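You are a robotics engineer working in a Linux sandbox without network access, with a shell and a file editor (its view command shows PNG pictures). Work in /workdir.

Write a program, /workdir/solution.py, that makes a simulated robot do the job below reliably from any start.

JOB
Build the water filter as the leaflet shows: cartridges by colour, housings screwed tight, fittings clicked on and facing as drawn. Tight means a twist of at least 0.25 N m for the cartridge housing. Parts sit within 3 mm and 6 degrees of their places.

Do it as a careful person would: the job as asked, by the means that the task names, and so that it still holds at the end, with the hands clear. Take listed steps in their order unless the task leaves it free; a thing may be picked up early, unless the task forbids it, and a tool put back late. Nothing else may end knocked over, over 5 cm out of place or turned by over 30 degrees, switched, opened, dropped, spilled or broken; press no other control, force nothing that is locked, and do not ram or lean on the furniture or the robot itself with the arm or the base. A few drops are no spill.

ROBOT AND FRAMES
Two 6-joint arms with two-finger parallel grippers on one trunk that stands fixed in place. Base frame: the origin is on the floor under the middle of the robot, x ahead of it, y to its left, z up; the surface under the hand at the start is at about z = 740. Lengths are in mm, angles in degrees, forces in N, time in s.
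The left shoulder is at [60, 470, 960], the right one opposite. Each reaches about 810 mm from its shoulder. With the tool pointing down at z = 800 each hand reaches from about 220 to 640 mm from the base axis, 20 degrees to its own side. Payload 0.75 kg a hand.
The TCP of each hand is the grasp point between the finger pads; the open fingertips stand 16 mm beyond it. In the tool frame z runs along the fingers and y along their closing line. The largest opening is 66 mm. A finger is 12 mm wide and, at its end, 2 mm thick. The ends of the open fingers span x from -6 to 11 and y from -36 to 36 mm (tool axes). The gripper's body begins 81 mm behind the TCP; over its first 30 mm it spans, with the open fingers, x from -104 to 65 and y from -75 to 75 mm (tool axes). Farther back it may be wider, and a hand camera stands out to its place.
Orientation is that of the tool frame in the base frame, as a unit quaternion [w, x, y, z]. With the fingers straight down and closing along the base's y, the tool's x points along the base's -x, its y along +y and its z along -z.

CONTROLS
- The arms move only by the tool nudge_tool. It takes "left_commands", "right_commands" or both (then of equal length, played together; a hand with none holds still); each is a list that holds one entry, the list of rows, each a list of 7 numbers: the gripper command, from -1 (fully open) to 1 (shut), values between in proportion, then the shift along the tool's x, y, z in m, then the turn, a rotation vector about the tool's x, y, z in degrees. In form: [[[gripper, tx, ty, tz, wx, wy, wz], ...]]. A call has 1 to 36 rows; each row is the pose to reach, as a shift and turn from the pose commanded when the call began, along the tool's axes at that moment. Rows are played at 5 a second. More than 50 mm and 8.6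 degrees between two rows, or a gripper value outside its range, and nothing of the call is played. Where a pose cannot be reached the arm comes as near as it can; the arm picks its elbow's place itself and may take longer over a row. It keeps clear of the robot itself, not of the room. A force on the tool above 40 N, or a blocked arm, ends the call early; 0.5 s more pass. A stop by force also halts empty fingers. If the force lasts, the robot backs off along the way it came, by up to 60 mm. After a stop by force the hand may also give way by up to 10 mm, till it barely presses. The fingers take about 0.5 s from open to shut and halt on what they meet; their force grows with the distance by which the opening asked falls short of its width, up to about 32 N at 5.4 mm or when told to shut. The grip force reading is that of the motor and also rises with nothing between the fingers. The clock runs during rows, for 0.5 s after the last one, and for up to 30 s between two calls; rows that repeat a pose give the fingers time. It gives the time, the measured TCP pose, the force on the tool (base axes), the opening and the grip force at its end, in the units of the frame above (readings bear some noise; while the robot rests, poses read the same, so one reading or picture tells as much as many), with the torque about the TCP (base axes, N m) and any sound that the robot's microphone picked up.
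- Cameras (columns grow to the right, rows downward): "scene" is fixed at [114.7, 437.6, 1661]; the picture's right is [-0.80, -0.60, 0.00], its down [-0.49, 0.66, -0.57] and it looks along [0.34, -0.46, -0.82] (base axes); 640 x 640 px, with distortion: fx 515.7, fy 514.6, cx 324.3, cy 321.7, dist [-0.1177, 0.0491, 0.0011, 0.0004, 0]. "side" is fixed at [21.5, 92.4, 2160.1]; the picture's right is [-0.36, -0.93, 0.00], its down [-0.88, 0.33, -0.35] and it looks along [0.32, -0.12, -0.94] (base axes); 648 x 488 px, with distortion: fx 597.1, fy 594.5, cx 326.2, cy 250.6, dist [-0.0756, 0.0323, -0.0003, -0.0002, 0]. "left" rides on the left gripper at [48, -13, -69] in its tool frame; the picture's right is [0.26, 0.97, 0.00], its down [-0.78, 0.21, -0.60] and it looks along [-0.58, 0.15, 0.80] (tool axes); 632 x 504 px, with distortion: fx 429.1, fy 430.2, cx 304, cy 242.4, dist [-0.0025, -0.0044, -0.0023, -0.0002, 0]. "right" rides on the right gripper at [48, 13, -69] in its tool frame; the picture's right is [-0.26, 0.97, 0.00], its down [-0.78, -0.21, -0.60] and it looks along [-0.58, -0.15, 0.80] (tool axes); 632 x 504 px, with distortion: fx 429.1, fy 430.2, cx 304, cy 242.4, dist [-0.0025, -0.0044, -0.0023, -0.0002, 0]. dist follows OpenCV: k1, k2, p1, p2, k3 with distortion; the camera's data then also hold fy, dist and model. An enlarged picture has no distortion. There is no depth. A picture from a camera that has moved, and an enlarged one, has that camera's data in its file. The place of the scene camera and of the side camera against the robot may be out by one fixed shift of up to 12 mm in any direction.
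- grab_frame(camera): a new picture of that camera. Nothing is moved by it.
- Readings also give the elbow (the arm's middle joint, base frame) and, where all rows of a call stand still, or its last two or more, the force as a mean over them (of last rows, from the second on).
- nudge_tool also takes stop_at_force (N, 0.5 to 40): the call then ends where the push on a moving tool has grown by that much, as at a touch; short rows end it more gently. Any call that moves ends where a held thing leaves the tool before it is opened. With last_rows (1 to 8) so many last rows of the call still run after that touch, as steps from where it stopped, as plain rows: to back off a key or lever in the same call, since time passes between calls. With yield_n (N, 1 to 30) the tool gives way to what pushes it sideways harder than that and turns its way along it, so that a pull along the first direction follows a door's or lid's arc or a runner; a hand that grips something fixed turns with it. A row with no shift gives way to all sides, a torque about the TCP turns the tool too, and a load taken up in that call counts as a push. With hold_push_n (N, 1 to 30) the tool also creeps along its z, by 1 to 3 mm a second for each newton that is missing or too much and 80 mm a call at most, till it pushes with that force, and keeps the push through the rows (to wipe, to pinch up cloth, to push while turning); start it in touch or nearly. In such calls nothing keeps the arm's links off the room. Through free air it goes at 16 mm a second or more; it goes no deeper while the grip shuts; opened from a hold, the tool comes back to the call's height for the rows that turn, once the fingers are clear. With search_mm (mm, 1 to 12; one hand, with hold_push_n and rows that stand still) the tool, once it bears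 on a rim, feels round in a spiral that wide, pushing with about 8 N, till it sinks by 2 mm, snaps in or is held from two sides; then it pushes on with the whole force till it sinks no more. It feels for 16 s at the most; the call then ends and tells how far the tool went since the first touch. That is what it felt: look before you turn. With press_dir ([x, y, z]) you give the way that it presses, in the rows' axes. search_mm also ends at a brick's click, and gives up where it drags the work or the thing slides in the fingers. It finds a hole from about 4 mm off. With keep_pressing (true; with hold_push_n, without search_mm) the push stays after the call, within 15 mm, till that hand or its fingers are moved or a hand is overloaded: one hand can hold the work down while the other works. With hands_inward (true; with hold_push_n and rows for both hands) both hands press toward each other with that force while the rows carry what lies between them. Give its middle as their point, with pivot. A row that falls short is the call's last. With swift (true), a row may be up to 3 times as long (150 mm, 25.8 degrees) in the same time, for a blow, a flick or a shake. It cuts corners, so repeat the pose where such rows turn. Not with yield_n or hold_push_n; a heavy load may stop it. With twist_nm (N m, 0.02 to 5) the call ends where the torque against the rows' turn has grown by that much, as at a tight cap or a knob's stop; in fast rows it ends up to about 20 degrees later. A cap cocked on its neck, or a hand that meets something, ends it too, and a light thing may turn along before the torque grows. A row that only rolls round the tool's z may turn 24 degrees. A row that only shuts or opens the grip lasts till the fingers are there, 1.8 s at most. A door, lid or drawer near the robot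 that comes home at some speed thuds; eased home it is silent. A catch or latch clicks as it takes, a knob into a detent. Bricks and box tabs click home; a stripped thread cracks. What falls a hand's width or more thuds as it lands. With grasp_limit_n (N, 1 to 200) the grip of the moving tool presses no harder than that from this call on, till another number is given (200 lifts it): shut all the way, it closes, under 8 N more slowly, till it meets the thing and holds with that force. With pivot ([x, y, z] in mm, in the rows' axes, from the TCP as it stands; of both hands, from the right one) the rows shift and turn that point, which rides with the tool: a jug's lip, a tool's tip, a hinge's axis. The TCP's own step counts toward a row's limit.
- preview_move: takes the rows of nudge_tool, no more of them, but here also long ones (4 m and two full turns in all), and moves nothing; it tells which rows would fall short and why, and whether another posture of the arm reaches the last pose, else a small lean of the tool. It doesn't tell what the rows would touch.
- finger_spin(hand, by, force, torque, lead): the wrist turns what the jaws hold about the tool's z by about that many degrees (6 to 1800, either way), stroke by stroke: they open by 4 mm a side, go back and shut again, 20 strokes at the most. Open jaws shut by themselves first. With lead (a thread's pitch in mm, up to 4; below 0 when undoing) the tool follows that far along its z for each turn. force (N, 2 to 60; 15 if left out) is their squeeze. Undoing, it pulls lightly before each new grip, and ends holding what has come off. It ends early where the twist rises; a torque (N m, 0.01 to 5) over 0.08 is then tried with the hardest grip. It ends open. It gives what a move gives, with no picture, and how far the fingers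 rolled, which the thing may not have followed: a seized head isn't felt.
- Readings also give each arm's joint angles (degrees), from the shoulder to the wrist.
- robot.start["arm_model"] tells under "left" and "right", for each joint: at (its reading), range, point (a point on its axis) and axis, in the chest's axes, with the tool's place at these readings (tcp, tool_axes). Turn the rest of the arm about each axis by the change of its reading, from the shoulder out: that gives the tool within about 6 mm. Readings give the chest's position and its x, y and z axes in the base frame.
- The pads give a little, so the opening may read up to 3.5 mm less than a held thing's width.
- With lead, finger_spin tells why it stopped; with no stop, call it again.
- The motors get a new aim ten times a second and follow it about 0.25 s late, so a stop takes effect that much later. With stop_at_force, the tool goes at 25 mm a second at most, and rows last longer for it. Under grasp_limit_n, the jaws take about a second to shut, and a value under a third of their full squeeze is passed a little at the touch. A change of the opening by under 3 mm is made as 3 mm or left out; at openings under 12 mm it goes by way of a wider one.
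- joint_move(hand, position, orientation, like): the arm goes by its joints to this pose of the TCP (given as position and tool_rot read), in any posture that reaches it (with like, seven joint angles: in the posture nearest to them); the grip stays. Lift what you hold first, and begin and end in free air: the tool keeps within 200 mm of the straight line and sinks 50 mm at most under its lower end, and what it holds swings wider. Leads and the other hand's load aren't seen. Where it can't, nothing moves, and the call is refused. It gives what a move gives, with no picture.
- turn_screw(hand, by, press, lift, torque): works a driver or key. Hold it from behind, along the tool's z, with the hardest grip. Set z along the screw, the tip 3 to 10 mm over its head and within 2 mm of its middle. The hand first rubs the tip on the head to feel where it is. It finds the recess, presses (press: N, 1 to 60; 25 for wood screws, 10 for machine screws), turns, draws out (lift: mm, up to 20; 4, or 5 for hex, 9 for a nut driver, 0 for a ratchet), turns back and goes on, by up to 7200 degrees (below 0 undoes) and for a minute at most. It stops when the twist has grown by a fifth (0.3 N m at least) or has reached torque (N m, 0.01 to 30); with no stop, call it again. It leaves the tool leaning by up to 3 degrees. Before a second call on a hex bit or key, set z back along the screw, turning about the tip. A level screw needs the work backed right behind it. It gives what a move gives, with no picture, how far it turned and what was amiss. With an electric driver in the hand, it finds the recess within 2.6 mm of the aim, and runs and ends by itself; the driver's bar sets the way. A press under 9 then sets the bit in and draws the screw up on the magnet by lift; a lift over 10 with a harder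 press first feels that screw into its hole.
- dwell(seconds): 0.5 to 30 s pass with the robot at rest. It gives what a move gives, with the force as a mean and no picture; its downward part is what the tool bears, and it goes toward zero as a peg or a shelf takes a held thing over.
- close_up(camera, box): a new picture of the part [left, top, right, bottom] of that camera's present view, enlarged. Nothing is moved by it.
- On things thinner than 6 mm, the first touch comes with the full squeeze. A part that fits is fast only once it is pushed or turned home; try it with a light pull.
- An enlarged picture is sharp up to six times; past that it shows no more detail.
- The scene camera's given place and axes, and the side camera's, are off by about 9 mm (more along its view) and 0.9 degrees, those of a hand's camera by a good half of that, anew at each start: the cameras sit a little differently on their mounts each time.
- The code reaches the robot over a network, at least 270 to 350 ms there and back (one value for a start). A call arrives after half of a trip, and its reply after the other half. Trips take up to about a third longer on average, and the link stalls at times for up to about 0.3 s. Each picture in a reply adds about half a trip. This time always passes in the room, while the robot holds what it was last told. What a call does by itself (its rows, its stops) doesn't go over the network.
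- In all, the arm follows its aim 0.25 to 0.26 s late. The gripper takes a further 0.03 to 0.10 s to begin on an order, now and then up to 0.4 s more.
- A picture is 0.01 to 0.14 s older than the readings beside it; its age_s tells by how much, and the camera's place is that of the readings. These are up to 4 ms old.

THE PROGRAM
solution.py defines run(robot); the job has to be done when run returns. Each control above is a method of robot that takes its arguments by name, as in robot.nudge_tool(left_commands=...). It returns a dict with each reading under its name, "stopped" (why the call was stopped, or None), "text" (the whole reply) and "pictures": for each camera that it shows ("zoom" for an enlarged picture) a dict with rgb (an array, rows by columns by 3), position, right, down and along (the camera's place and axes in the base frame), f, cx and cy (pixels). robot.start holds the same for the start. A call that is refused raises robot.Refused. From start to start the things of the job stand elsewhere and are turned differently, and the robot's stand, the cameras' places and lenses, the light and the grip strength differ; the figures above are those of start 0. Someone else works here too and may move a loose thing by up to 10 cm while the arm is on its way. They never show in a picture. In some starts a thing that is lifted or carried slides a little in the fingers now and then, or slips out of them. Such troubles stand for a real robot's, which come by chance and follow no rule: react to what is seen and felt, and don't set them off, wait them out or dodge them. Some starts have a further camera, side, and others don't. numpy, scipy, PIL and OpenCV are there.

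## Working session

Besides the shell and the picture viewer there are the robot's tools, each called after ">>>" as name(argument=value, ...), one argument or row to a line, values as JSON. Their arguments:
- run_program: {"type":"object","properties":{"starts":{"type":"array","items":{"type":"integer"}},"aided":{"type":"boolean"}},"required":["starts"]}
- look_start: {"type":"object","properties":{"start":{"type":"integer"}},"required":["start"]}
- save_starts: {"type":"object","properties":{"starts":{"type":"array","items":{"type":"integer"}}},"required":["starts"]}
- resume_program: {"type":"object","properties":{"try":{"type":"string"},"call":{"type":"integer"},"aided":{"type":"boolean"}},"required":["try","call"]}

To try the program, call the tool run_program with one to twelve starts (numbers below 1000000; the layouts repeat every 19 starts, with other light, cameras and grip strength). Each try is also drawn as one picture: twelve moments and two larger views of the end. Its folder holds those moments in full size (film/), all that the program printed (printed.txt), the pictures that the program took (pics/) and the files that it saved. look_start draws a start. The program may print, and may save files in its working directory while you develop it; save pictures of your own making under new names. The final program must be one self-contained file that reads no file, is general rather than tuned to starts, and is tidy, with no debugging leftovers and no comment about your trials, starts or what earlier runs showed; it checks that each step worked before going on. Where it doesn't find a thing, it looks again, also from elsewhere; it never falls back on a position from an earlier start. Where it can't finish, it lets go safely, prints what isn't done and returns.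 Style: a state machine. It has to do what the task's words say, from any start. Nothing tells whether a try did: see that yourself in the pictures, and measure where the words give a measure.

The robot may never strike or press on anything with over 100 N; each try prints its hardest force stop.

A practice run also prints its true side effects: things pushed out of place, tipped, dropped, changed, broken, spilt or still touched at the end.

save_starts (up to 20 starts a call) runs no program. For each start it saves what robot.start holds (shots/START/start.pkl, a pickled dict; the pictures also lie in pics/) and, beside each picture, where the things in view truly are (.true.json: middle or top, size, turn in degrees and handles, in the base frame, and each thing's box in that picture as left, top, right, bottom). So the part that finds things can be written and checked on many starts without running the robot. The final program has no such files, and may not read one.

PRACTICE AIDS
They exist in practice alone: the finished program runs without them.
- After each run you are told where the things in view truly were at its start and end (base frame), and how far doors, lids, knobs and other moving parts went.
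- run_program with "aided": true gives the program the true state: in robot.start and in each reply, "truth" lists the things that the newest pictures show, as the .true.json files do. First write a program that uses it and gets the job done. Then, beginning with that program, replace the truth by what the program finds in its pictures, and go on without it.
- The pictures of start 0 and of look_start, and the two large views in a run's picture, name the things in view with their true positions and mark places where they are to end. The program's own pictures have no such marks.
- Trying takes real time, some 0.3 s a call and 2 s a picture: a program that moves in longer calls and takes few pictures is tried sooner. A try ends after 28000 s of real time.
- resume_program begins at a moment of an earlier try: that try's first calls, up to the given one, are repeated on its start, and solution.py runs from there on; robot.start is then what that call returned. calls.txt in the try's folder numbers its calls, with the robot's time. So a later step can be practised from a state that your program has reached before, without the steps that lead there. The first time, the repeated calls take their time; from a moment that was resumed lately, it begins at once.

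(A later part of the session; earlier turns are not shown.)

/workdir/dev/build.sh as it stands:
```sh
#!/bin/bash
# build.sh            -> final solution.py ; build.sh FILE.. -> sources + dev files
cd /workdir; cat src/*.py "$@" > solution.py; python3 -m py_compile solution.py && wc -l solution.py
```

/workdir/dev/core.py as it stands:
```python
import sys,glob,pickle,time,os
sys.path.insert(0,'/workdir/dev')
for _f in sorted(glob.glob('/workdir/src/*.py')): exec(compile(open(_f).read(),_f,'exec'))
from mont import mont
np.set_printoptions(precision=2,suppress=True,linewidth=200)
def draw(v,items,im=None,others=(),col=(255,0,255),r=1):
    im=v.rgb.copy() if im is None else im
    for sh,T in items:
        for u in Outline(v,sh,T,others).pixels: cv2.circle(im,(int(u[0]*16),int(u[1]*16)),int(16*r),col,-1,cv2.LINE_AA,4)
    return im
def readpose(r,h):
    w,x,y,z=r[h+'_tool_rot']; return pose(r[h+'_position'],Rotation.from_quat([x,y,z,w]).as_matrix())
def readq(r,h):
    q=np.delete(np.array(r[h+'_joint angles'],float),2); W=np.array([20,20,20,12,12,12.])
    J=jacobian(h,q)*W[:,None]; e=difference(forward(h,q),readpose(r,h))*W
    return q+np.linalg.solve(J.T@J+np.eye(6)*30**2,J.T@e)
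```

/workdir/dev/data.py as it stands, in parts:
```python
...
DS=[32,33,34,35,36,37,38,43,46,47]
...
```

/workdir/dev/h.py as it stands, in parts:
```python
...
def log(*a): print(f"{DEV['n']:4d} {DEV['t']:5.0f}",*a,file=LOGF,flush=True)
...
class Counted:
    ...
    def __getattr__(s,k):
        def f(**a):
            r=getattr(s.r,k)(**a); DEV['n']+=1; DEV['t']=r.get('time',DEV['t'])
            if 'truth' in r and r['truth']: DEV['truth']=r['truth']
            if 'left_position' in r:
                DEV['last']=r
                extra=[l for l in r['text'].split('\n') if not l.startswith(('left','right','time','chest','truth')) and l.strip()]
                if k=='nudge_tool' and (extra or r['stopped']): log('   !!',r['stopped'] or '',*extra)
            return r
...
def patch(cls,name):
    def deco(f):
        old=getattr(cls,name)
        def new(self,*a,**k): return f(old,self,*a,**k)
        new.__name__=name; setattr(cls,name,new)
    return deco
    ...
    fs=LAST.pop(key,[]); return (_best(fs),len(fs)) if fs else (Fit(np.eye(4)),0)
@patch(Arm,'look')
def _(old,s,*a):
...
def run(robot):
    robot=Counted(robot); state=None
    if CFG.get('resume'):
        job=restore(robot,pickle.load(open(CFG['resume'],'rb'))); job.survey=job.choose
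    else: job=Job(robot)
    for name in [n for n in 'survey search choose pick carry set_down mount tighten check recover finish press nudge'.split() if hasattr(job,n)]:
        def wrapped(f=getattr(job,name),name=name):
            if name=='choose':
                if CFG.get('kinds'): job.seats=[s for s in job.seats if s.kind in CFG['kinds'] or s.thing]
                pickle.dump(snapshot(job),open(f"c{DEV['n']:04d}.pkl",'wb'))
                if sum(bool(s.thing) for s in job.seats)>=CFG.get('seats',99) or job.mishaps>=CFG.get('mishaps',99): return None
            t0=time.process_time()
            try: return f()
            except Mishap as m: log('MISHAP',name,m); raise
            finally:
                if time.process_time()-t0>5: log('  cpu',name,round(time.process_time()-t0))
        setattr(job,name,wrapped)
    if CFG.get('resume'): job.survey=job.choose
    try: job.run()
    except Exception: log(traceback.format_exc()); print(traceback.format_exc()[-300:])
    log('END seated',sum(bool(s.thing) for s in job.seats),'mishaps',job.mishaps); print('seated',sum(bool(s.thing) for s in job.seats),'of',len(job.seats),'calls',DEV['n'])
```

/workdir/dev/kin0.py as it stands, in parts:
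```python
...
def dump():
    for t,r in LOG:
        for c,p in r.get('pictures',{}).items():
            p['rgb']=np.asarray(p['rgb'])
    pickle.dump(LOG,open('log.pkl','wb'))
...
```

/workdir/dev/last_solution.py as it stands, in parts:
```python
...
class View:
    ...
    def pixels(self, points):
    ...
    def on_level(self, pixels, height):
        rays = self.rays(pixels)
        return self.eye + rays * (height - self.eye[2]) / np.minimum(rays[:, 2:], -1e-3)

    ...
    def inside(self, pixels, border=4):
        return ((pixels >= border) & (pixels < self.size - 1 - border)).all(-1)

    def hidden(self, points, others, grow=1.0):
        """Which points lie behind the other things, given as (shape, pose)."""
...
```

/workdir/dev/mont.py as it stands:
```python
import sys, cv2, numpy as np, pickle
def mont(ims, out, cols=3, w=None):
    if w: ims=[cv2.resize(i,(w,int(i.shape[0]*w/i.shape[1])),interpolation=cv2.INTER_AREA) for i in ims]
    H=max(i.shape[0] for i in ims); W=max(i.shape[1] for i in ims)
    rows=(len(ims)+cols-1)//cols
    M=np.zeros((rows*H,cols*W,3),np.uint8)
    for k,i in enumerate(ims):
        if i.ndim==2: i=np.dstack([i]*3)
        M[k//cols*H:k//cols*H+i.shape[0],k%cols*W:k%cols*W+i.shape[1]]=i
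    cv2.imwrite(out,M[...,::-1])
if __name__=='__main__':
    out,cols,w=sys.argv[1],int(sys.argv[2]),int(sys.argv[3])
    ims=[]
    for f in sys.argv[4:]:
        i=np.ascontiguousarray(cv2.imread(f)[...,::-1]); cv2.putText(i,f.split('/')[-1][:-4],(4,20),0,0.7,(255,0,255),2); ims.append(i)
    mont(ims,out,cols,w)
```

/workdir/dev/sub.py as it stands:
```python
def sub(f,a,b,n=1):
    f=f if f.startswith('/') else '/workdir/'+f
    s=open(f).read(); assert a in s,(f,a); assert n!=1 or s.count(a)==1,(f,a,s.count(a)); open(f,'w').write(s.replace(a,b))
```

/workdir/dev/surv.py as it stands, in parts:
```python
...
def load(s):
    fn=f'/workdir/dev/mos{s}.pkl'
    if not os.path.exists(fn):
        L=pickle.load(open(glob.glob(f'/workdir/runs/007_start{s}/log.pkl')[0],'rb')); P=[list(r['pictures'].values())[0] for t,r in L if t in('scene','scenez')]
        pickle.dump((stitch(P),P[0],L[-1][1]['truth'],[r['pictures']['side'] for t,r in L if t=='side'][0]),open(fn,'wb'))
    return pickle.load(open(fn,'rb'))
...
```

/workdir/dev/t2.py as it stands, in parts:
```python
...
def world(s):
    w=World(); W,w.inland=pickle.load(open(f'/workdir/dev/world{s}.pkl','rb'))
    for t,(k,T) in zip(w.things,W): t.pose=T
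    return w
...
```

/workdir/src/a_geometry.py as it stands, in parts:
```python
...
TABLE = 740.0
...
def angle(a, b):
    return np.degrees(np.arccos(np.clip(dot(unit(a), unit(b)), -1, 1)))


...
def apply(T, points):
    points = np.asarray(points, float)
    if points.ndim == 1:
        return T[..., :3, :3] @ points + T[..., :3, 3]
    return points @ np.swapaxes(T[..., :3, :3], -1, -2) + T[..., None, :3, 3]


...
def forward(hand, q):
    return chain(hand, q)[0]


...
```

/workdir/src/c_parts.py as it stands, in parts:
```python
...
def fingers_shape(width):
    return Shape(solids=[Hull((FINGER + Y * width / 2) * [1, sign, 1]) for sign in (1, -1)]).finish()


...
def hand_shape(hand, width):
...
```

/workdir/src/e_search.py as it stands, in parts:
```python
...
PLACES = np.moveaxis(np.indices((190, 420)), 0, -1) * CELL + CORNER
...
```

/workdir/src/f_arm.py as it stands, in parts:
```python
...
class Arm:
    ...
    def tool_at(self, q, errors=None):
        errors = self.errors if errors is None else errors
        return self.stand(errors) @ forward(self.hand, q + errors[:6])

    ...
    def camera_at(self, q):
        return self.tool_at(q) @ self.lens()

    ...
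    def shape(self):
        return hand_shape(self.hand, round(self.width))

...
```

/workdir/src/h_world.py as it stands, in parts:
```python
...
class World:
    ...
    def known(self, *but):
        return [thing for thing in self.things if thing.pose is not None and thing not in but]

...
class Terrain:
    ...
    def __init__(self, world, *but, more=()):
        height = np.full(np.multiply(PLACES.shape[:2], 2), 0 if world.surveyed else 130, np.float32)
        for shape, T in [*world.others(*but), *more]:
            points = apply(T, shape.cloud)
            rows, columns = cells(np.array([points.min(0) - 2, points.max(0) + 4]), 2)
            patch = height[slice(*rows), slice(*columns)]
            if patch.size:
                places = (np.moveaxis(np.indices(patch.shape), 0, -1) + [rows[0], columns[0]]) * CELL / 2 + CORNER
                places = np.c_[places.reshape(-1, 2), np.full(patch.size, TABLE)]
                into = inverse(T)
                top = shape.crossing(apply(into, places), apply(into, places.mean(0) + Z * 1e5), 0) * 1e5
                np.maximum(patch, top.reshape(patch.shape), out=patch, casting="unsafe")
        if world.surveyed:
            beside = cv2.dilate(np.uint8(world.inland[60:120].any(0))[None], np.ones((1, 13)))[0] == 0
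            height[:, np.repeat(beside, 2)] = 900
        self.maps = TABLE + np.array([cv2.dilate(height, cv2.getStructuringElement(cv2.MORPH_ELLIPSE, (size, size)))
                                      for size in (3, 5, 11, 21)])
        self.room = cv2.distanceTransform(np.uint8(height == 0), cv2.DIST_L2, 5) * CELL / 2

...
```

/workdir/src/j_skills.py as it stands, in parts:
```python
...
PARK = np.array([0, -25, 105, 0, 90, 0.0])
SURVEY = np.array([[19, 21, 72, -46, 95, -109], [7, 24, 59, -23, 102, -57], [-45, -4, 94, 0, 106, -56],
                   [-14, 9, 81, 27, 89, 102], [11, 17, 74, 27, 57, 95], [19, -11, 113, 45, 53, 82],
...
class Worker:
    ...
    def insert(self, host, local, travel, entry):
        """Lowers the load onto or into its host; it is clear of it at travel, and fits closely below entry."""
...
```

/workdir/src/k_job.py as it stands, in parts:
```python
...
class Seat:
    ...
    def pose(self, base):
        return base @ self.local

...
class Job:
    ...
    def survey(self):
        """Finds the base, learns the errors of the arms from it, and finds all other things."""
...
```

```bash
cd /workdir; cat runs/024_start37/log.txt | cut -c1-260 | head -70; cat runs/024_start32/log.txt | cut -c1-300; tail -4 runs/024_start32/calls.txt
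```

```text
  69   167 found [('base', [477.0, 10.0, 770.0]), ('leaflet', [782.0, -41.0, 875.0]), ('rack', [500.0, 328.0, 752.0]), ('seal', [523.0, 397.0, 767.0]), ('seal', [523.0, 328.0, 767.0]), ('seal', [524.0, 260.0, 766.0]), ('housing', [623.0, -239.0, 767.0]), ('hou
  69   167 left [ 0.4  0.1  0.6 -3.1  1.3  1.   8.3  1.8 -7.2 -0.3  0.1 -0.1 -0.2 -0.6  0.9  0.4 -0.4 -0. ]
  69   167 right [-0.2 -0.1 -0.2  2.6 -0.2  0.9 -1.8 -0.7  5.1 -0.1 -0.3  0.1  0.2  0.6  0.2  0.3  0.4 -0. ]
  69   167   cpu survey 37
  69   167 TRANSFER seal left from [523. 397. 767.] tilt 0 lean 15 w 6 -> SEAT [477.  10. 789.] tilt 0 lean 15 cost 1.1
  70   199   jaws 14 -> 13.6 [1.  0.6 6.4]
  72   202   observe seal q0.84 s0.80 n1 [-0.2 -0.5  0.9  0.1  0.  -0.1]
  76   210   jaws 0 -> 5.8 [0.3 0.4 0.1]
  78   212   load seal q1.00 s0.55 n1 [ 0.3  0.6 -0.2  0.2 -0.6  0. ] w 5.8
  80   218   load seal q1.00 s0.54 n1 [-0.  -0.  -0.2 -0.4 -0.1  0. ] w 5.8
  80   218   host base q0.88 s0.22 n1 [ 0.1  0.3  0.5 -0.   0.2 -0.1]
  80   218   rel [-3.3 -1.2 19.4 -0.2  0.  -0. ]
  81   220   bring [ 0.  0. 20.] miss [ 0.7  0.6 -0.9 -0.1 -0.   0. ] n 1
  82   220   load seal q1.00 s0.54 n1 [-0.  -0.  -0.1 -0.   0.1  0. ] w 5.8
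  82   220   host base q0.92 s0.21 n1 [ 0.   0.1  0.7 -0.1  0.2  0. ]
  82   220   rel [ 0.7  0.4 18.9 -0.1  0.1 -0. ]
  88   230   bring [-0.7 -1.3  9. ] miss [-0.4 -0.6  5.4 -0.5 -0.3 -0.2] n 6
  89   231   bring [-0.7 -1.3  0. ] miss [-0.2 -0.1  0.1  0.1  0.1 -0.1] n 1
  90   233   lower 0.0 F0.0 [ 0.4 -1.6  1.6 -0.3 -0.2 -0.2] F [  9.  -12.1  -1.9] w 5.8
  91   235   jaws 14 -> 13.9 [-0.3  0.   0.2]
  93   237   host base q0.87 s0.32 n1 [ 0.3 -0.5  0.5  0.1  0.2 -0.1]
  93   237   check seal q1.00 s0.50 [  0.3   0.2   8.9  11.  -10.1  59.9]
  93   237 MISHAP check the seal does not sit right
  94   239   jaws 66.0 -> 66.0 [ 1.1 -0.6  4.3]
  94   239 TRANSFER seal left from [523. 328. 767.] tilt 0 lean 15 w 6 -> SEAT [478.  10. 789.] tilt 0 lean 15 cost 1.1
  95   241   jaws 14 -> 13.6 [ 0.6 -0.9  2.5]
  98   253   observe seal q0.84 s0.85 n1 [-0.8 -0.   1.3  0.  -0.1 -0. ]
 102   261   jaws 0 -> 5.8 [1.5 0.1 0.4]
 104   263   load seal q0.97 s0.57 n1 [ 0.9 -0.9  0.3 -0.1 -2.2 -0. ] w 5.8
 106   267   load seal q0.95 s0.57 n1 [ 0.  -0.  -0.2 -0.6 -0.6  0. ] w 5.8
 106   267   host base q0.82 s0.18 n1 [-0.5  0.1  0.5  0.1  0.2  0.1]
 106   267   rel [ 1.3 -1.4 21.6 -0.7 -0.8  0.2]
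 107   269   bring [ 0.  0. 20.] miss [-0.1  0.2 -0.9  0.2  0.   0.1] n 1
 108   269   load seal q0.95 s0.57 n1 [ 0.  -0.  -0.  -0.  -0.1 -0. ] w 5.8
 108   269   host base q0.75 s0.18 n1 [ 0.3 -0.3  0.3  0.1 -0.   0. ]
 108   269   rel [-0.2  0.6 19.3  0.1  0.2  0.1]
 114   278   bring [1.4 0.5 9. ] miss [-1.2  0.5 -2.7  0.1  0.1 -0. ] n 6
 120   287   bring [1.4 0.5 0. ] miss [ 1.5 -1.1  0.2 -0.3  0.1  0.1] n 6
 121   289   lower 0.0 F0.0 [ 1.9 -0.1  0.3 -0.1 -0.4  0.1] F [ 12.  -11.1  -0.3] w 5.8
 122   291   jaws 14 -> 13.9 [ 0.8 -1.6  5.2]
 124   293   host base q0.78 s0.26 n1 [ 0.3  0.2  1.  -0.1  0.2  0.1]
 124   293   check seal q0.92 s0.50 [   0.5   -0.9   12.9  -15.8   -6.1 -169. ]
 124   293 MISHAP check the seal does not sit right
 125   295   jaws 66.0 -> 66.0 [0.5 0.2 1.4]
 125   295 TRANSFER seal left from [524. 260. 766.] tilt 0 lean 20 w 6 -> SEAT [478.  10. 789.] tilt 0 lean 20 cost 1.2
 126   297   jaws 14 -> 13.6 [1.3 0.1 3.4]
 128   304   observe seal q0.86 s0.75 n1 [0.2 0.1 0.9 0.1 0.  0. ]
 136   318   jaws 0 -> 5.8 [ 1.2 -1.2  0.3]
 138   320   load seal q1.00 s0.54 n1 [ 0.9 -1.5  0.8  0.3 -2.8  0. ] w 5.8
 140   326   load seal q0.89 s0.54 n1 [-0.  -0.1 -0.4 -0.9 -0.1  0. ] w 5.8
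 140   326   host base q0.91 s0.22 n1 [-0.3  0.8  0.5 -0.   0.2 -0.1]
 140   326   rel [ 0.2  0.3 21.4 -0.9 -0.2 -0.1]
 146   335   bring [ 0.  0. 20.] miss [ 0.8  0.1 -4.3  0.2 -0.2 -0. ] n 6
 147   335   load seal q0.89 s0.54 n1 [-0.1 -0.  -0.1  0.2  0.7  0. ] w 5.8
 147   335   host base q0.96 s0.19 n1 [ 0.  -0.4  0.6 -0.   0.2 -0. ]
 147   335   rel [ 0.7  0.5 15.5  0.3  0.4 -0. ]
 153   345   bring [-0.7 -1.3  9. ] miss [ 0.2  1.1 -3.6  0.1  0.2 -0. ] n 6
 158   352   bring [-0.7 -1.3 -0. ] miss [ 0.3 -0.3 -0.   0.  -0.1 -0.2] n 5
 159   354   lower 0.0 F0.0 [-0.4 -0.7  0.8 -0.1 -0.1  0. ] F [  8.1 -11.6  -2.2] w 5.8
 160   356   jaws 14 -> 13.6 [-0.   2.4  0.7]
 162   358   host base q0.86 s0.28 n1 [ 0.5 -0.7  0.5  0.  -0.  -0. ]
 162   358   check seal q1.00 s0.31 [ 0.4  1.  11.5  4.2 -8.9 59.8]
 162   358 MISHAP check the seal does not sit right
 163   360   jaws 66.0 -> 66.0 [-0.4 -0.6 -0. ]
 163   360 END seated 0 mishaps 3
  24    55    !! stopped in row 14 (right hand): the arm was blocked (hand on something outside); the commanded pose is now the measured one stops so far: 1 stopped in row 14 (right hand): the arm was blocked (hand on something outside); the commanded pose is now the measured one
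  24    55 MISHAP survey stopped in row 14 (right hand): the arm was blocked (hand on something outside); the commanded pose is now the measured one
  25    57    !!  stops so far: 1
  25    57   jaws 66.0 -> 66.0 [ 0.3 -0.1  0.1]
  26    59    !!  stops so far: 1
  26    59 END seated 0 mishaps 1
23 51.1 s grab_frame
24 55.1 s nudge_tool
25 56.7 s nudge_tool
26 59.4 s nudge_tool
```

View /workdir/runs/024_start32/film.png

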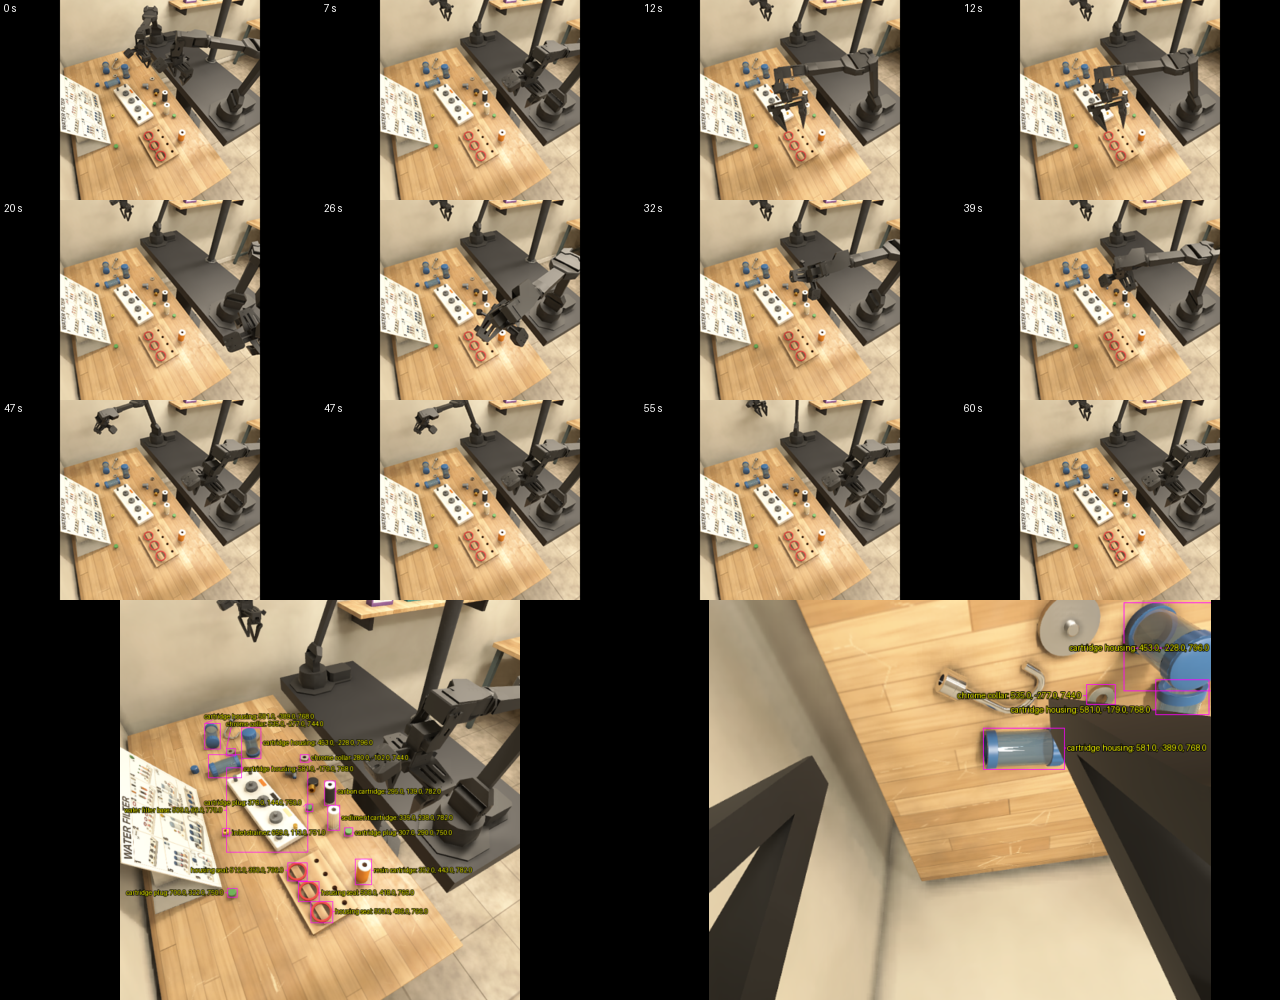

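```bash
cd /workdir/dev; python3 - <<'EOF'
from t2 import *
for s in DS:
    w=world(s); m=w.inland>0
    ys=PLACES[0,:,1][m[60:120].any(0)]; xs=PLACES[:,0,0][m.any(1)]
    out,truth=pickle.load(open(f'/workdir/runs/022_start{s}/shots.pkl','rb'))
    q=[o[3] for o in out if o[0]=='right' and o[1]=='survey'][2]; ql=[o[3] for o in out if o[0]=='left' and o[1]=='survey'][2]
    P=np.array([t.centre for t in w.known() if t.kind!='leaflet'])
    print(s,'table y',ys.min(),ys.max(),'x',xs.min(),xs.max(),'things y',P[:,1].min().round(),P[:,1].max().round(),'x',P[:,0].min().round(),P[:,0].max().round(),'q',q[:2],ql[:2])
SURVEY=np.array([[19,21,72,-46,95,-109],[7,24,59,-23,102,-57],[-45,-4,94,0,106,-56],[-14,9,81,27,89,102],[11,17,74,27,57,95],[19,-11,113,45,53,82],[42,20,66,24,99,53],[20,6,88,27,103,10.],[0,-25,105,0,90,0]])
for q in SURVEY: c=apply(forward('right',q),hand_shape('right',66).cloud); print(q,c[:,1].min(),c[:,0].max())
EOF
cat surv.py; python3 mont.py ../v/m.png 5 320 ../shots/{0,1,2,3,4,5,6,7,8,9,10,11,12,13,14,15,16,17,18}/pics/*scene.png
```

```text
32 table y -632.0 728.0 x 160.0 916.0 things y -421.0 485.0 x 271.0 693.0 q [-36.81  -5.04] [-45.    -4.05]
33 table y -640.0 724.0 x 204.0 916.0 things y -393.0 442.0 x 265.0 699.0 q [-36.72  -4.76] [-45.32  -4.09]
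34 table y -828.0 536.0 x 264.0 916.0 things y -523.0 268.0 x 315.0 705.0 q [-44.83  -4.07] [-45.21  -4.06]
35 table y -776.0 592.0 x 208.0 916.0 things y -562.0 411.0 x 304.0 628.0 q [-44.5   -4.12] [-44.79  -4.16]
36 table y -724.0 640.0 x 208.0 916.0 things y -486.0 383.0 x 293.0 671.0 q [-45.09  -4.47] [-45.03  -3.99]
37 table y -676.0 692.0 x 212.0 916.0 things y -449.0 395.0 x 294.0 629.0 q [-45.04  -4.18] [-45.4   -4.13]
38 table y -776.0 596.0 x 200.0 916.0 things y -533.0 393.0 x 275.0 754.0 q [-44.81  -3.6 ] [-44.98  -3.97]
43 table y -832.0 536.0 x 244.0 916.0 things y -540.0 279.0 x 305.0 687.0 q [-44.91  -3.98] [-44.76  -3.86]
46 table y -680.0 684.0 x 208.0 916.0 things y -436.0 473.0 x 283.0 733.0 q [-45.24  -4.01] [-45.   -3.6]
47 table y -728.0 632.0 x 252.0 916.0 things y -507.0 364.0 x 308.0 745.0 q [-44.82  -3.86] [-45.1   -3.77]
[  19.   21.   72.  -46.   95. -109.] -493.65531312484836 588.482268993753
[  7.  24.  59. -23. 102. -57.] -519.6675468628742 604.5598125741287
[-45.  -4.  94.   0. 106. -56.] -768.0307967185911 392.8689951661167
[-14.   9.  81.  27.  89. 102.] -635.7523653618513 548.6607160854353
[11. 17. 74. 27. 57. 95.] -450.78990052148333 625.4764473530205
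[ 19. -11. 113.  45.  53.  82.] -415.40069875336354 449.1564400746979
[42. 20. 66. 24. 99. 53.] -215.7084072808696 481.06747497984634
[ 20.   6.  88.  27. 103.  10.] -380.2975136450679 498.4259796576142
[  0. -25. 105.   0.  90.   0.] -546.0 403.6536499364155
from core import *
def stitch(pics,zoom=3.0):
    full=View(pics[0]); size=(full.size*zoom).astype(int); f=full.focal[0]*zoom; c=full.middle*zoom
    K=np.array([[full.focal[0],0,full.middle[0]],[0,full.focal[1],full.middle[1]],[0,0,1]]); K2=np.array([[f,0,c[0]],[0,f,c[1]],[0,0,1]])
    mx,my=cv2.initUndistortRectifyMap(K,full.lens,None,K2,tuple(size),cv2.CV_32FC1); ref=cv2.remap(full.rgb,mx,my,cv2.INTER_LINEAR); out=ref.copy()
    for p in pics[1:]:
        k=f/p['f']; A=np.array([[k,0,c[0]-k*p['cx']],[0,k,c[1]-k*p['cy']]])
        w=cv2.warpAffine(np.ascontiguousarray(p['rgb']),A,tuple(size),flags=cv2.INTER_LINEAR); m=cv2.erode((w.sum(2)>0).astype(np.uint8),np.ones((5,5)))>0
        ok=m&(w.max(2)<245)&(ref.min(2)>20); g=np.median(ref[ok][::7]/(w[ok][::7]+1e-3),0); out[m]=np.clip(w[m]*g,0,255)
    return {**pics[0],'rgb':out,'f':f,'fy':f,'cx':c[0],'cy':c[1],'dist':np.zeros(5)}
def load(s):
    fn=f'/workdir/dev/mos{s}.pkl'
    if not os.path.exists(fn):
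        L=pickle.load(open(glob.glob(f'/workdir/runs/007_start{s}/log.pkl')[0],'rb')); P=[list(r['pictures'].values())[0] for t,r in L if t in('scene','scenez')]
        pickle.dump((stitch(P),P[0],L[-1][1]['truth'],[r['pictures']['side'] for t,r in L if t=='side'][0]),open(fn,'wb'))
    return pickle.load(open(fn,'rb'))
ST=[19]+list(range(21,32))
def truebase(tr): t=tr[0]; return pose([*t['centre'][:2],TABLE],about(2,t['yaw']))
def corrected(p,tr):
    v=View(p); S=SHAPES['base']; B=truebase(tr)
    f=max([fit_pose([v],S,T,[.01,.01,.01,1,1,.05],reach=8) for sc,T in search(v,S,B,45,(-2,0,2))],key=lambda f:f.quality); f=fit_pose([v],S,f.pose,[.01,.01,.005,.3,.3,.05])
    seen=inverse(v.pose)@f.pose; W=sight_weight(f.information)
    r=least_squares(lambda x:np.r_[x/([6]*3+[.6]*3),W@difference(moved(v.given,x,v.eye)@seen,B,S.centre)],np.zeros(6))
    v.pose=moved(v.given,r.x,v.eye); return v,f.quality,r.x
def ortho(v,z=740,k=1,xs=(200,950),ys=(-800,700)):
    gy,gx=np.meshgrid(np.arange(ys[1],ys[0],-1/k),np.arange(xs[1],xs[0],-1/k))
    return np.ascontiguousarray(v.sample(v.pixels(np.stack([gx,gy,gx*0+z],-1).reshape(-1,3)).reshape(*gx.shape,2)).astype(np.uint8))
```

View /workdir/v/m.png

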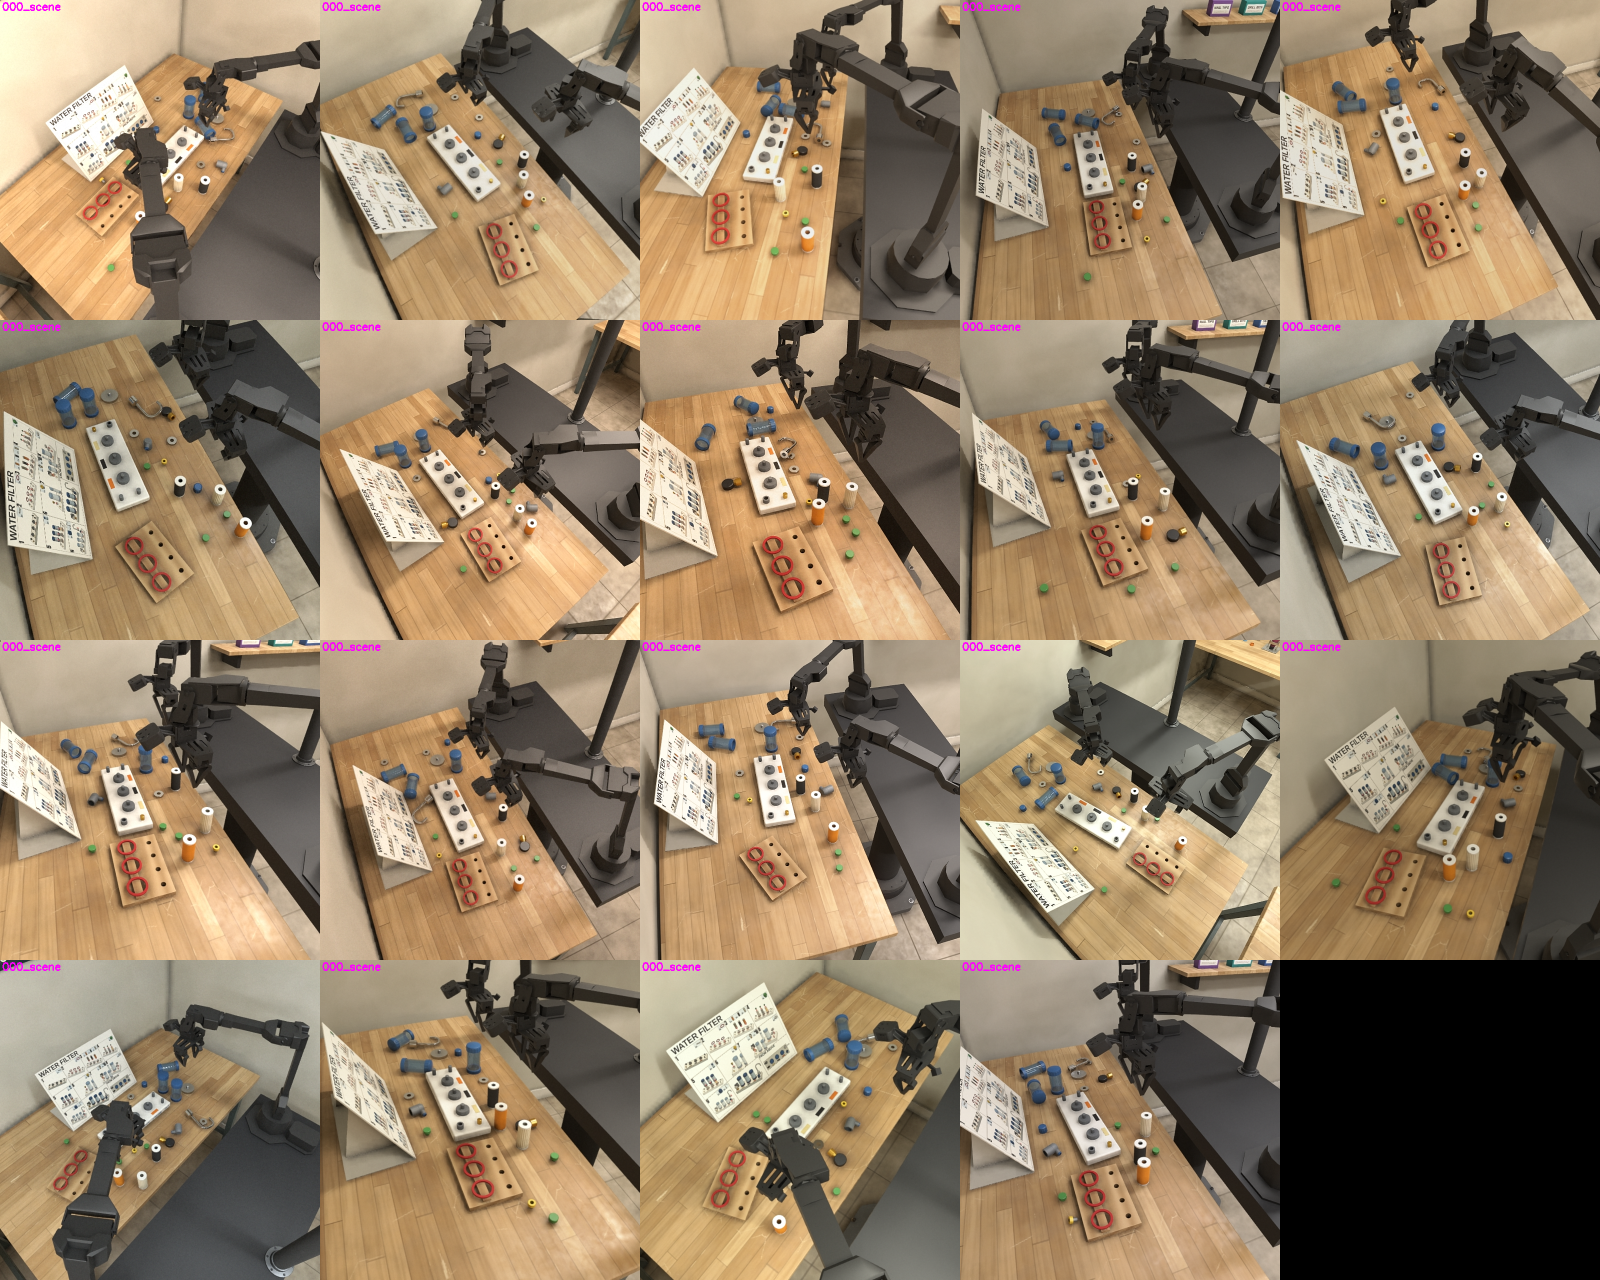

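```bash
cd /workdir/dev; python3 - <<'EOF'
from data import *
scene,views,arms,truth,base=load(36)
a=arms['right']; a.errors=np.zeros(18)
def foot(q):
    v=views[-1]; v.pose=a.camera_at(np.array(q,float)); return v.on_level([[304,150],[20,20],[610,20],[100,330],[520,330]],TABLE)[:,:2].round()
for q in SURVEY: print(q,foot(q).tolist())
def cover(qs):
    v=views[-1]; P=np.dstack([PLACES,np.full(PLACES.shape[:2],TABLE)])[::4,::4].reshape(-1,3); c=np.zeros(len(P))
    for q in qs:
        v.pose=a.camera_at(np.array(q,float)); v.screens=[(fingers_shape(66),a.tool_at(np.array(q,float)))]
        ok=v.inside(v.pixels(P),15)&((P-v.eye)@v.pose[:3,2]>50)&(angle(P-v.eye,-Z)<50); ok[ok]=~v.hidden(P[ok],[]); c+=ok
    return P,c
P,c0=cover([q for i,q in enumerate(SURVEY) if i!=2]); R=(P[:,0]>240)&(P[:,0]<760)&(P[:,1]>-660)&(P[:,1]<0)
rng=np.random.default_rng(0); res=[]
for i in range(60000):
    q=np.round(rng.uniform([-25,-25,60,-60,50,-110],[20,25,120,60,115,110])); T=forward('right',q); c=apply(T,hand_shape('right',66).cloud)
    if c[:,1].min()<-605 or c[:,2].min()<1020 or c[:,2].min()>1070 or c[:,0].min()<150: continue
    _,c=cover([q]); res.append((np.minimum(c0+c,3)[R].sum()+2*np.minimum(c0+c,2)[R].sum(),q))
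res.sort(key=lambda r:-r[0]); _,c=cover(SURVEY); print(np.minimum(c,3)[R].sum()+2*np.minimum(c,2)[R].sum(),R.sum()*7,len(res)); [print(r) for r in res[:8]]
_,c=cover([res[0][1]]); print((c0+c).reshape(48,105)[4:40:3,8:56:2].astype(int))
EOF
```

```text
[  19.   21.   72.  -46.   95. -109.] [[516.0, -619.0], [811.0, -639.0], [213.0, -921.0], [633.0, -393.0], [245.0, -519.0]]
[  7.  24.  59. -23. 102. -57.] [[592.0, -532.0], [730.0, -824.0], [349.0, -447.0], [940.0, -541.0], [545.0, -268.0]]
[-45.  -4.  94.   0. 106. -56.] [[323.0, -615.0], [194.0, -829.0], [235.0, -302.0], [485.0, -850.0], [596.0, -347.0]]
[-14.   9.  81.  27.  89. 102.] [[440.0, -427.0], [290.0, -141.0], [698.0, -504.0], [125.0, -435.0], [499.0, -686.0]]
[11. 17. 74. 27. 57. 95.] [[717.0, -238.0], [521.0, -54.0], [1179.0, -219.0], [477.0, -323.0], [887.0, -523.0]]
[ 19. -11. 113.  45.  53.  82.] [[476.0, -99.0], [228.0, 69.0], [898.0, 14.0], [261.0, -237.0], [662.0, -323.0]]
[42. 20. 66. 24. 99. 53.] [[333.0, -86.0], [141.0, -258.0], [342.0, 219.0], [407.0, -338.0], [598.0, 48.0]]
[ 20.   6.  88.  27. 103.  10.] [[324.0, -170.0], [204.0, -385.0], [219.0, 217.0], [460.0, -378.0], [570.0, 82.0]]
8979.0 9184 5060
(np.float64(9030.0), array([ 10.,  -6.,  95.,  -5., 113.,   9.]))
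(np.float64(9028.0), array([ -2.,   4.,  84., -11., 113., -24.]))
(np.float64(9027.0), array([ 11., -15., 102.,   8., 105.,  15.]))
(np.float64(9019.0), array([ -9.,  -7., 100.,  -3., 104., -11.]))
(np.float64(9019.0), array([  7., -16., 107., -14., 103.,  -8.]))
(np.float64(9010.0), array([ 12., -19., 107.,  -3., 107.,   1.]))
(np.float64(9005.0), array([  8., -14., 105.,  25.,  77.,  82.]))
(np.float64(9000.0), array([ 16.,   5.,  84.,   1., 111.,  41.]))
[[2 2 2 2 2 2 2 3 3 2 2 1 2 3 3 3 3 2 3 3 3 2 2 2]
 [2 2 2 2 2 3 3 3 3 3 3 3 4 4 4 3 3 3 2 3 3 3 3 3]
 [2 2 2 2 3 3 3 3 3 3 3 4 4 4 4 3 3 3 2 3 3 3 2 2]
 [1 2 3 3 3 3 3 3 4 5 5 3 2 3 3 4 3 3 3 3 3 3 3 2]
 [3 3 3 3 3 3 3 4 4 4 4 3 3 3 4 3 3 3 3 3 3 3 3 2]
 [3 3 3 3 3 4 4 4 4 4 4 4 3 4 3 4 4 3 3 3 3 3 3 3]
 [2 2 3 3 4 4 4 5 5 6 6 4 4 4 3 3 4 4 4 4 4 3 3 3]
 [2 2 3 3 3 3 4 4 5 6 6 6 6 6 4 4 5 5 4 4 4 3 3 3]
 [2 3 3 3 3 4 5 4 5 5 4 5 6 5 5 5 5 5 5 5 4 3 3 3]
 [3 3 3 3 4 5 5 4 4 4 4 4 4 3 4 4 4 4 4 3 3 3 3 3]
 [2 3 3 4 4 4 4 5 4 3 3 3 3 3 2 2 2 3 3 3 3 3 3 2]
 [1 1 3 3 2 3 3 2 2 2 2 2 2 2 2 2 2 2 1 0 2 2 2 2]]
```

```bash
cd /workdir; cat > /tmp/e.py <<'EOF'
import sys; sys.path.insert(0,'/workdir/dev')
from sub import sub
sub('src/j_skills.py','[-45, -4, 94, 0, 106, -56]','[-2, 4, 84, -11, 113, -24]')
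sub('src/h_world.py','''        if world.surveyed:
            beside = cv2.dilate(np.uint8(world.inland[60:120].any(0))[None], np.ones((1, 13)))[0] == 0
            height[:, np.repeat(beside, 2)] = 900
''','''        along = world.inland[60:120].any(0) if world.surveyed else abs(PLACES[0, :, 1]) < 640
        beside = cv2.dilate(np.uint8(along)[None], np.ones((1, 19)))[0] == 0
        height[:, np.repeat(beside, 2)] = 900
''')
sub('dev/h.py',"""'chest','truth'))""","""'chest','truth','stop'))""")
sub('dev/h.py',"""@patch(Arm,'look')""","""FR=[]
@patch(Arm,'send')
def _(old,s,aims,**o):
    a0,q0=s.aim.copy(),s.q.copy(); ok=False
    try: old(s,aims,**o); ok=True
    finally: FR.append((s.hand,DEV['n'],DEV['t'],a0,np.array(aims),q0,s.q.copy(),ok,s.force,s.torque))
@patch(Arm,'look')""")
sub('dev/h.py',"""    log('END seated'""","""    pickle.dump(FR,open('fr.pkl','wb'))
    log('END seated'""")
EOF
python3 /tmp/e.py
echo '{"kinds":["sediment","carbon","resin"],"mishaps":3}' > dev/cfg.json; dev/build.sh dev/h.py
```

```text
2163 solution.py
```

>>> run_program(
  starts=[32,37,34,46],
)

```text
start 32: the program ran to its end; ended at 399 s after 180 calls; force stops 0; side effects: none; picture: runs/025_start32/film.png
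truly, at the start (base frame, mm): water filter base middle [509.0, 66.0, 770.0], turned -81.0 degrees; housing seal middle [503.0, 486.0, 766.0], turned -86.0 degrees; sediment cartridge middle [335.0, 238.0, 782.0], turned 15.0 degrees; cartridge plug middle [307.0, 290.0, 750.0], turned 77.0 degrees; housing seal middle [508.0, 418.0, 766.0], turned -86.0 degrees; carbon cartridge middle [295.0, 139.0, 782.0], turned 33.0 degrees; cartridge plug middle [700.0, 322.0, 750.0], turned 70.0 degrees; housing seal middle [512.0, 350.0, 766.0], turned -86.0 degrees; resin cartridge middle [352.0, 443.0, 782.0], turned 73.0 degrees; cartridge plug middle [376.0, 144.0, 750.0], turned 152.0 degrees; inlet strainer middle [659.0, 113.0, 751.0], turned -63.0 degrees; chrome collar middle [535.0, -277.0, 744.0], turned -91.0 degrees; chrome collar middle [280.0, -102.0, 744.0], turned -129.0 degrees; cartridge housing middle [581.0, -179.0, 768.0], turned 3.0 degrees; cartridge housing middle [581.0, -389.0, 768.0], turned 81.0 degrees; cartridge housing middle [453.0, -228.0, 796.0], turned -95.0 degrees
truly, at the end (base frame, mm): water filter base middle [509.0, 66.0, 770.0], turned -81.0 degrees; housing seal middle [503.0, 486.0, 766.0], turned -86.0 degrees; sediment cartridge middle [496.0, 149.0, 827.0], turned 35.0 degrees; cartridge plug middle [307.0, 290.0, 750.0], turned 77.0 degrees; housing seal middle [508.0, 418.0, 766.0], turned -86.0 degrees; carbon cartridge middle [509.0, 65.0, 827.0], turned -69.0 degrees; cartridge plug middle [700.0, 322.0, 750.0], turned 70.0 degrees; housing seal middle [512.0, 350.0, 766.0], turned -86.0 degrees; resin cartridge middle [523.0, -18.0, 827.0], turned -68.0 degrees; cartridge plug middle [376.0, 144.0, 750.0], turned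 152.0 degrees; inlet strainer middle [659.0, 113.0, 751.0], turned -63.0 degrees; chrome collar middle [535.0, -277.0, 744.0], turned -91.0 degrees; chrome collar middle [280.0, -102.0, 744.0], turned -129.0 degrees; cartridge housing middle [581.0, -179.0, 768.0], turned 3.0 degrees; cartridge housing middle [581.0, -389.0, 768.0], turned 81.0 degrees; cartridge housing middle [453.0, -228.0, 796.0], turned -95.0 degrees
Setback: the carbon does not sit right.
The water filter is built.
seated 3 of 3 calls 180

start 37: the program ran to its end; ended at 353 s after 159 calls; force stops 0; side effects: none; picture: runs/025_start37/film.png
truly, at the start (base frame, mm): water filter base middle [481.0, 4.0, 770.0], turned -84.0 degrees; housing seal middle [529.0, 389.0, 766.0], turned -90.0 degrees; sediment cartridge middle [293.0, 110.0, 782.0], turned 53.0 degrees; cartridge plug middle [373.0, 48.0, 750.0], turned -120.0 degrees; housing seal middle [529.0, 321.0, 766.0], turned -90.0 degrees; carbon cartridge middle [361.0, 224.0, 782.0], turned -124.0 degrees; cartridge plug middle [299.0, 207.0, 750.0], turned -179.0 degrees; housing seal middle [529.0, 253.0, 766.0], turned -90.0 degrees; resin cartridge middle [379.0, 294.0, 782.0], turned 167.0 degrees; cartridge plug middle [612.0, 282.0, 750.0], turned -63.0 degrees; inlet strainer middle [599.0, 357.0, 748.0], turned -54.0 degrees; chrome collar middle [356.0, -451.0, 744.0], turned 141.0 degrees; chrome collar middle [428.0, -232.0, 744.0], turned 70.0 degrees; cartridge housing middle [624.0, -247.0, 768.0], turned 97.0 degrees; cartridge housing middle [621.0, -435.0, 768.0], turned -159.0 degrees; cartridge housing middle [538.0, -260.0, 796.0], turned -113.0 degrees
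truly, at the end (base frame, mm): water filter base middle [481.0, 4.0, 770.0], turned -84.0 degrees; housing seal middle [529.0, 389.0, 766.0], turned -90.0 degrees; sediment cartridge middle [472.0, 88.0, 827.0], turned 161.0 degrees; cartridge plug middle [373.0, 48.0, 750.0], turned -120.0 degrees; housing seal middle [529.0, 321.0, 766.0], turned -90.0 degrees; carbon cartridge middle [481.0, 4.0, 827.0], turned -88.0 degrees; cartridge plug middle [299.0, 207.0, 750.0], turned -179.0 degrees; housing seal middle [529.0, 253.0, 766.0], turned -90.0 degrees; resin cartridge middle [490.0, -80.0, 827.0], turned 173.0 degrees; cartridge plug middle [612.0, 282.0, 750.0], turned -63.0 degrees; inlet strainer middle [599.0, 357.0, 748.0], turned -54.0 degrees; chrome collar middle [356.0, -451.0, 744.0], turned 141.0 degrees; chrome collar middle [428.0, -232.0, 744.0], turned 70.0 degrees; cartridge housing middle [624.0, -247.0, 768.0], turned 97.0 degrees; cartridge housing middle [621.0, -435.0, 768.0], turned -159.0 degrees; cartridge housing middle [538.0, -260.0, 796.0], turned -113.0 degrees
The water filter is built.
seated 3 of 3 calls 159

start 34: the program ran to its end; ended at 402 s after 181 calls; force stops 0; side effects: none; picture: runs/025_start34/film.png
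truly, at the start (base frame, mm): water filter base middle [560.0, -156.0, 770.0], turned -92.0 degrees; housing seal middle [553.0, 269.0, 766.0], turned -74.0 degrees; sediment cartridge middle [315.0, 54.0, 782.0], turned -129.0 degrees; cartridge plug middle [421.0, -83.0, 750.0], turned -29.0 degrees; housing seal middle [572.0, 203.0, 766.0], turned -74.0 degrees; carbon cartridge middle [355.0, -71.0, 782.0], turned -73.0 degrees; cartridge plug middle [456.0, 46.0, 750.0], turned 101.0 degrees; housing seal middle [590.0, 138.0, 766.0], turned -74.0 degrees; resin cartridge middle [392.0, 105.0, 782.0], turned 63.0 degrees; cartridge plug middle [704.0, 129.0, 750.0], turned -174.0 degrees; inlet strainer middle [444.0, -31.0, 751.0], turned 11.0 degrees; chrome collar middle [685.0, -251.0, 744.0], turned 81.0 degrees; chrome collar middle [318.0, -356.0, 744.0], turned -52.0 degrees; cartridge housing middle [595.0, -394.0, 796.0], turned -89.0 degrees; cartridge housing middle [672.0, -521.0, 768.0], turned 57.0 degrees; cartridge housing middle [511.0, -394.0, 796.0], turned -95.0 degrees
truly, at the end (base frame, mm): water filter base middle [560.0, -156.0, 770.0], turned -92.0 degrees; housing seal middle [553.0, 269.0, 766.0], turned -74.0 degrees; sediment cartridge middle [562.0, -72.0, 827.0], turned -100.0 degrees; cartridge plug middle [421.0, -83.0, 750.0], turned -29.0 degrees; housing seal middle [572.0, 203.0, 766.0], turned -74.0 degrees; carbon cartridge middle [560.0, -156.0, 827.0], turned 102.0 degrees; cartridge plug middle [456.0, 46.0, 750.0], turned 101.0 degrees; housing seal middle [590.0, 138.0, 766.0], turned -74.0 degrees; resin cartridge middle [558.0, -241.0, 827.0], turned -19.0 degrees; cartridge plug middle [704.0, 129.0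, 750.0], turned -174.0 degrees; inlet strainer middle [444.0, -31.0, 751.0], turned 11.0 degrees; chrome collar middle [685.0, -251.0, 744.0], turned 81.0 degrees; chrome collar middle [318.0, -356.0, 744.0], turned -52.0 degrees; cartridge housing middle [595.0, -394.0, 796.0], turned -89.0 degrees; cartridge housing middle [672.0, -521.0, 768.0], turned 57.0 degrees; cartridge housing middle [511.0, -394.0, 796.0], turned -95.0 degrees
Setback: the carbon does not sit right.
The water filter is built.
seated 3 of 3 calls 181

start 46: the program ran to its end; ended at 402 s after 185 calls; force stops 0; side effects: none; picture: runs/025_start46/film.png
truly, at the start (base frame, mm): water filter base middle [490.0, 0.0, 770.0], turned -90.0 degrees; housing seal middle [530.0, 400.0, 766.0], turned -87.0 degrees; sediment cartridge middle [283.0, 218.0, 782.0], turned -47.0 degrees; cartridge plug middle [505.0, 475.0, 750.0], turned 99.0 degrees; housing seal middle [533.0, 332.0, 766.0], turned -87.0 degrees; carbon cartridge middle [365.0, 133.0, 782.0], turned 51.0 degrees; cartridge plug middle [359.0, 456.0, 750.0], turned 101.0 degrees; housing seal middle [536.0, 264.0, 766.0], turned -87.0 degrees; resin cartridge middle [392.0, 316.0, 782.0], turned -93.0 degrees; cartridge plug middle [732.0, 392.0, 750.0], turned -20.0 degrees; inlet strainer middle [308.0, 48.0, 751.0], turned 114.0 degrees; chrome collar middle [359.0, 62.0, 744.0], turned 94.0 degrees; chrome collar middle [356.0, -434.0, 744.0], turned -122.0 degrees; cartridge housing middle [564.0, -252.0, 768.0], turned -19.0 degrees; cartridge housing middle [583.0, -398.0, 768.0], turned 106.0 degrees; cartridge housing middle [390.0, -226.0, 796.0], turned -90.0 degrees
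truly, at the end (base frame, mm): water filter base middle [490.0, 0.0, 770.0], turned -90.0 degrees; housing seal middle [530.0, 400.0, 766.0], turned -87.0 degrees; sediment cartridge middle [283.0, 218.0, 782.0], turned -47.0 degrees; cartridge plug middle [505.0, 475.0, 750.0], turned 99.0 degrees; housing seal middle [533.0, 332.0, 766.0], turned -87.0 degrees; carbon cartridge middle [490.0, 1.0, 827.0], turned -40.0 degrees; cartridge plug middle [359.0, 456.0, 750.0], turned 101.0 degrees; housing seal middle [536.0, 264.0, 766.0], turned -87.0 degrees; resin cartridge middle [392.0, 316.0, 782.0], turned -93.0 degrees; cartridge plug middle [732.0, 392.0, 750.0], turned -20.0 degrees; inlet strainer middle [308.0, 48.0, 751.0], turned 114.0 degrees; chrome collar middle [359.0, 62.0, 744.0], turned 94.0 degrees; chrome collar middle [356.0, -434.0, 744.0], turned -122.0 degrees; cartridge housing middle [564.0, -252.0, 768.0], turned -19.0 degrees; cartridge housing middle [583.0, -398.0, 768.0], turned 106.0 degrees; cartridge housing middle [390.0, -226.0, 796.0], turned -90.0 degrees
Setback: the carbon does not sit right.
Setback: the carbon does not sit right.
Setback: the carbon does not sit right.
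seated 0 of 3 calls 185
```

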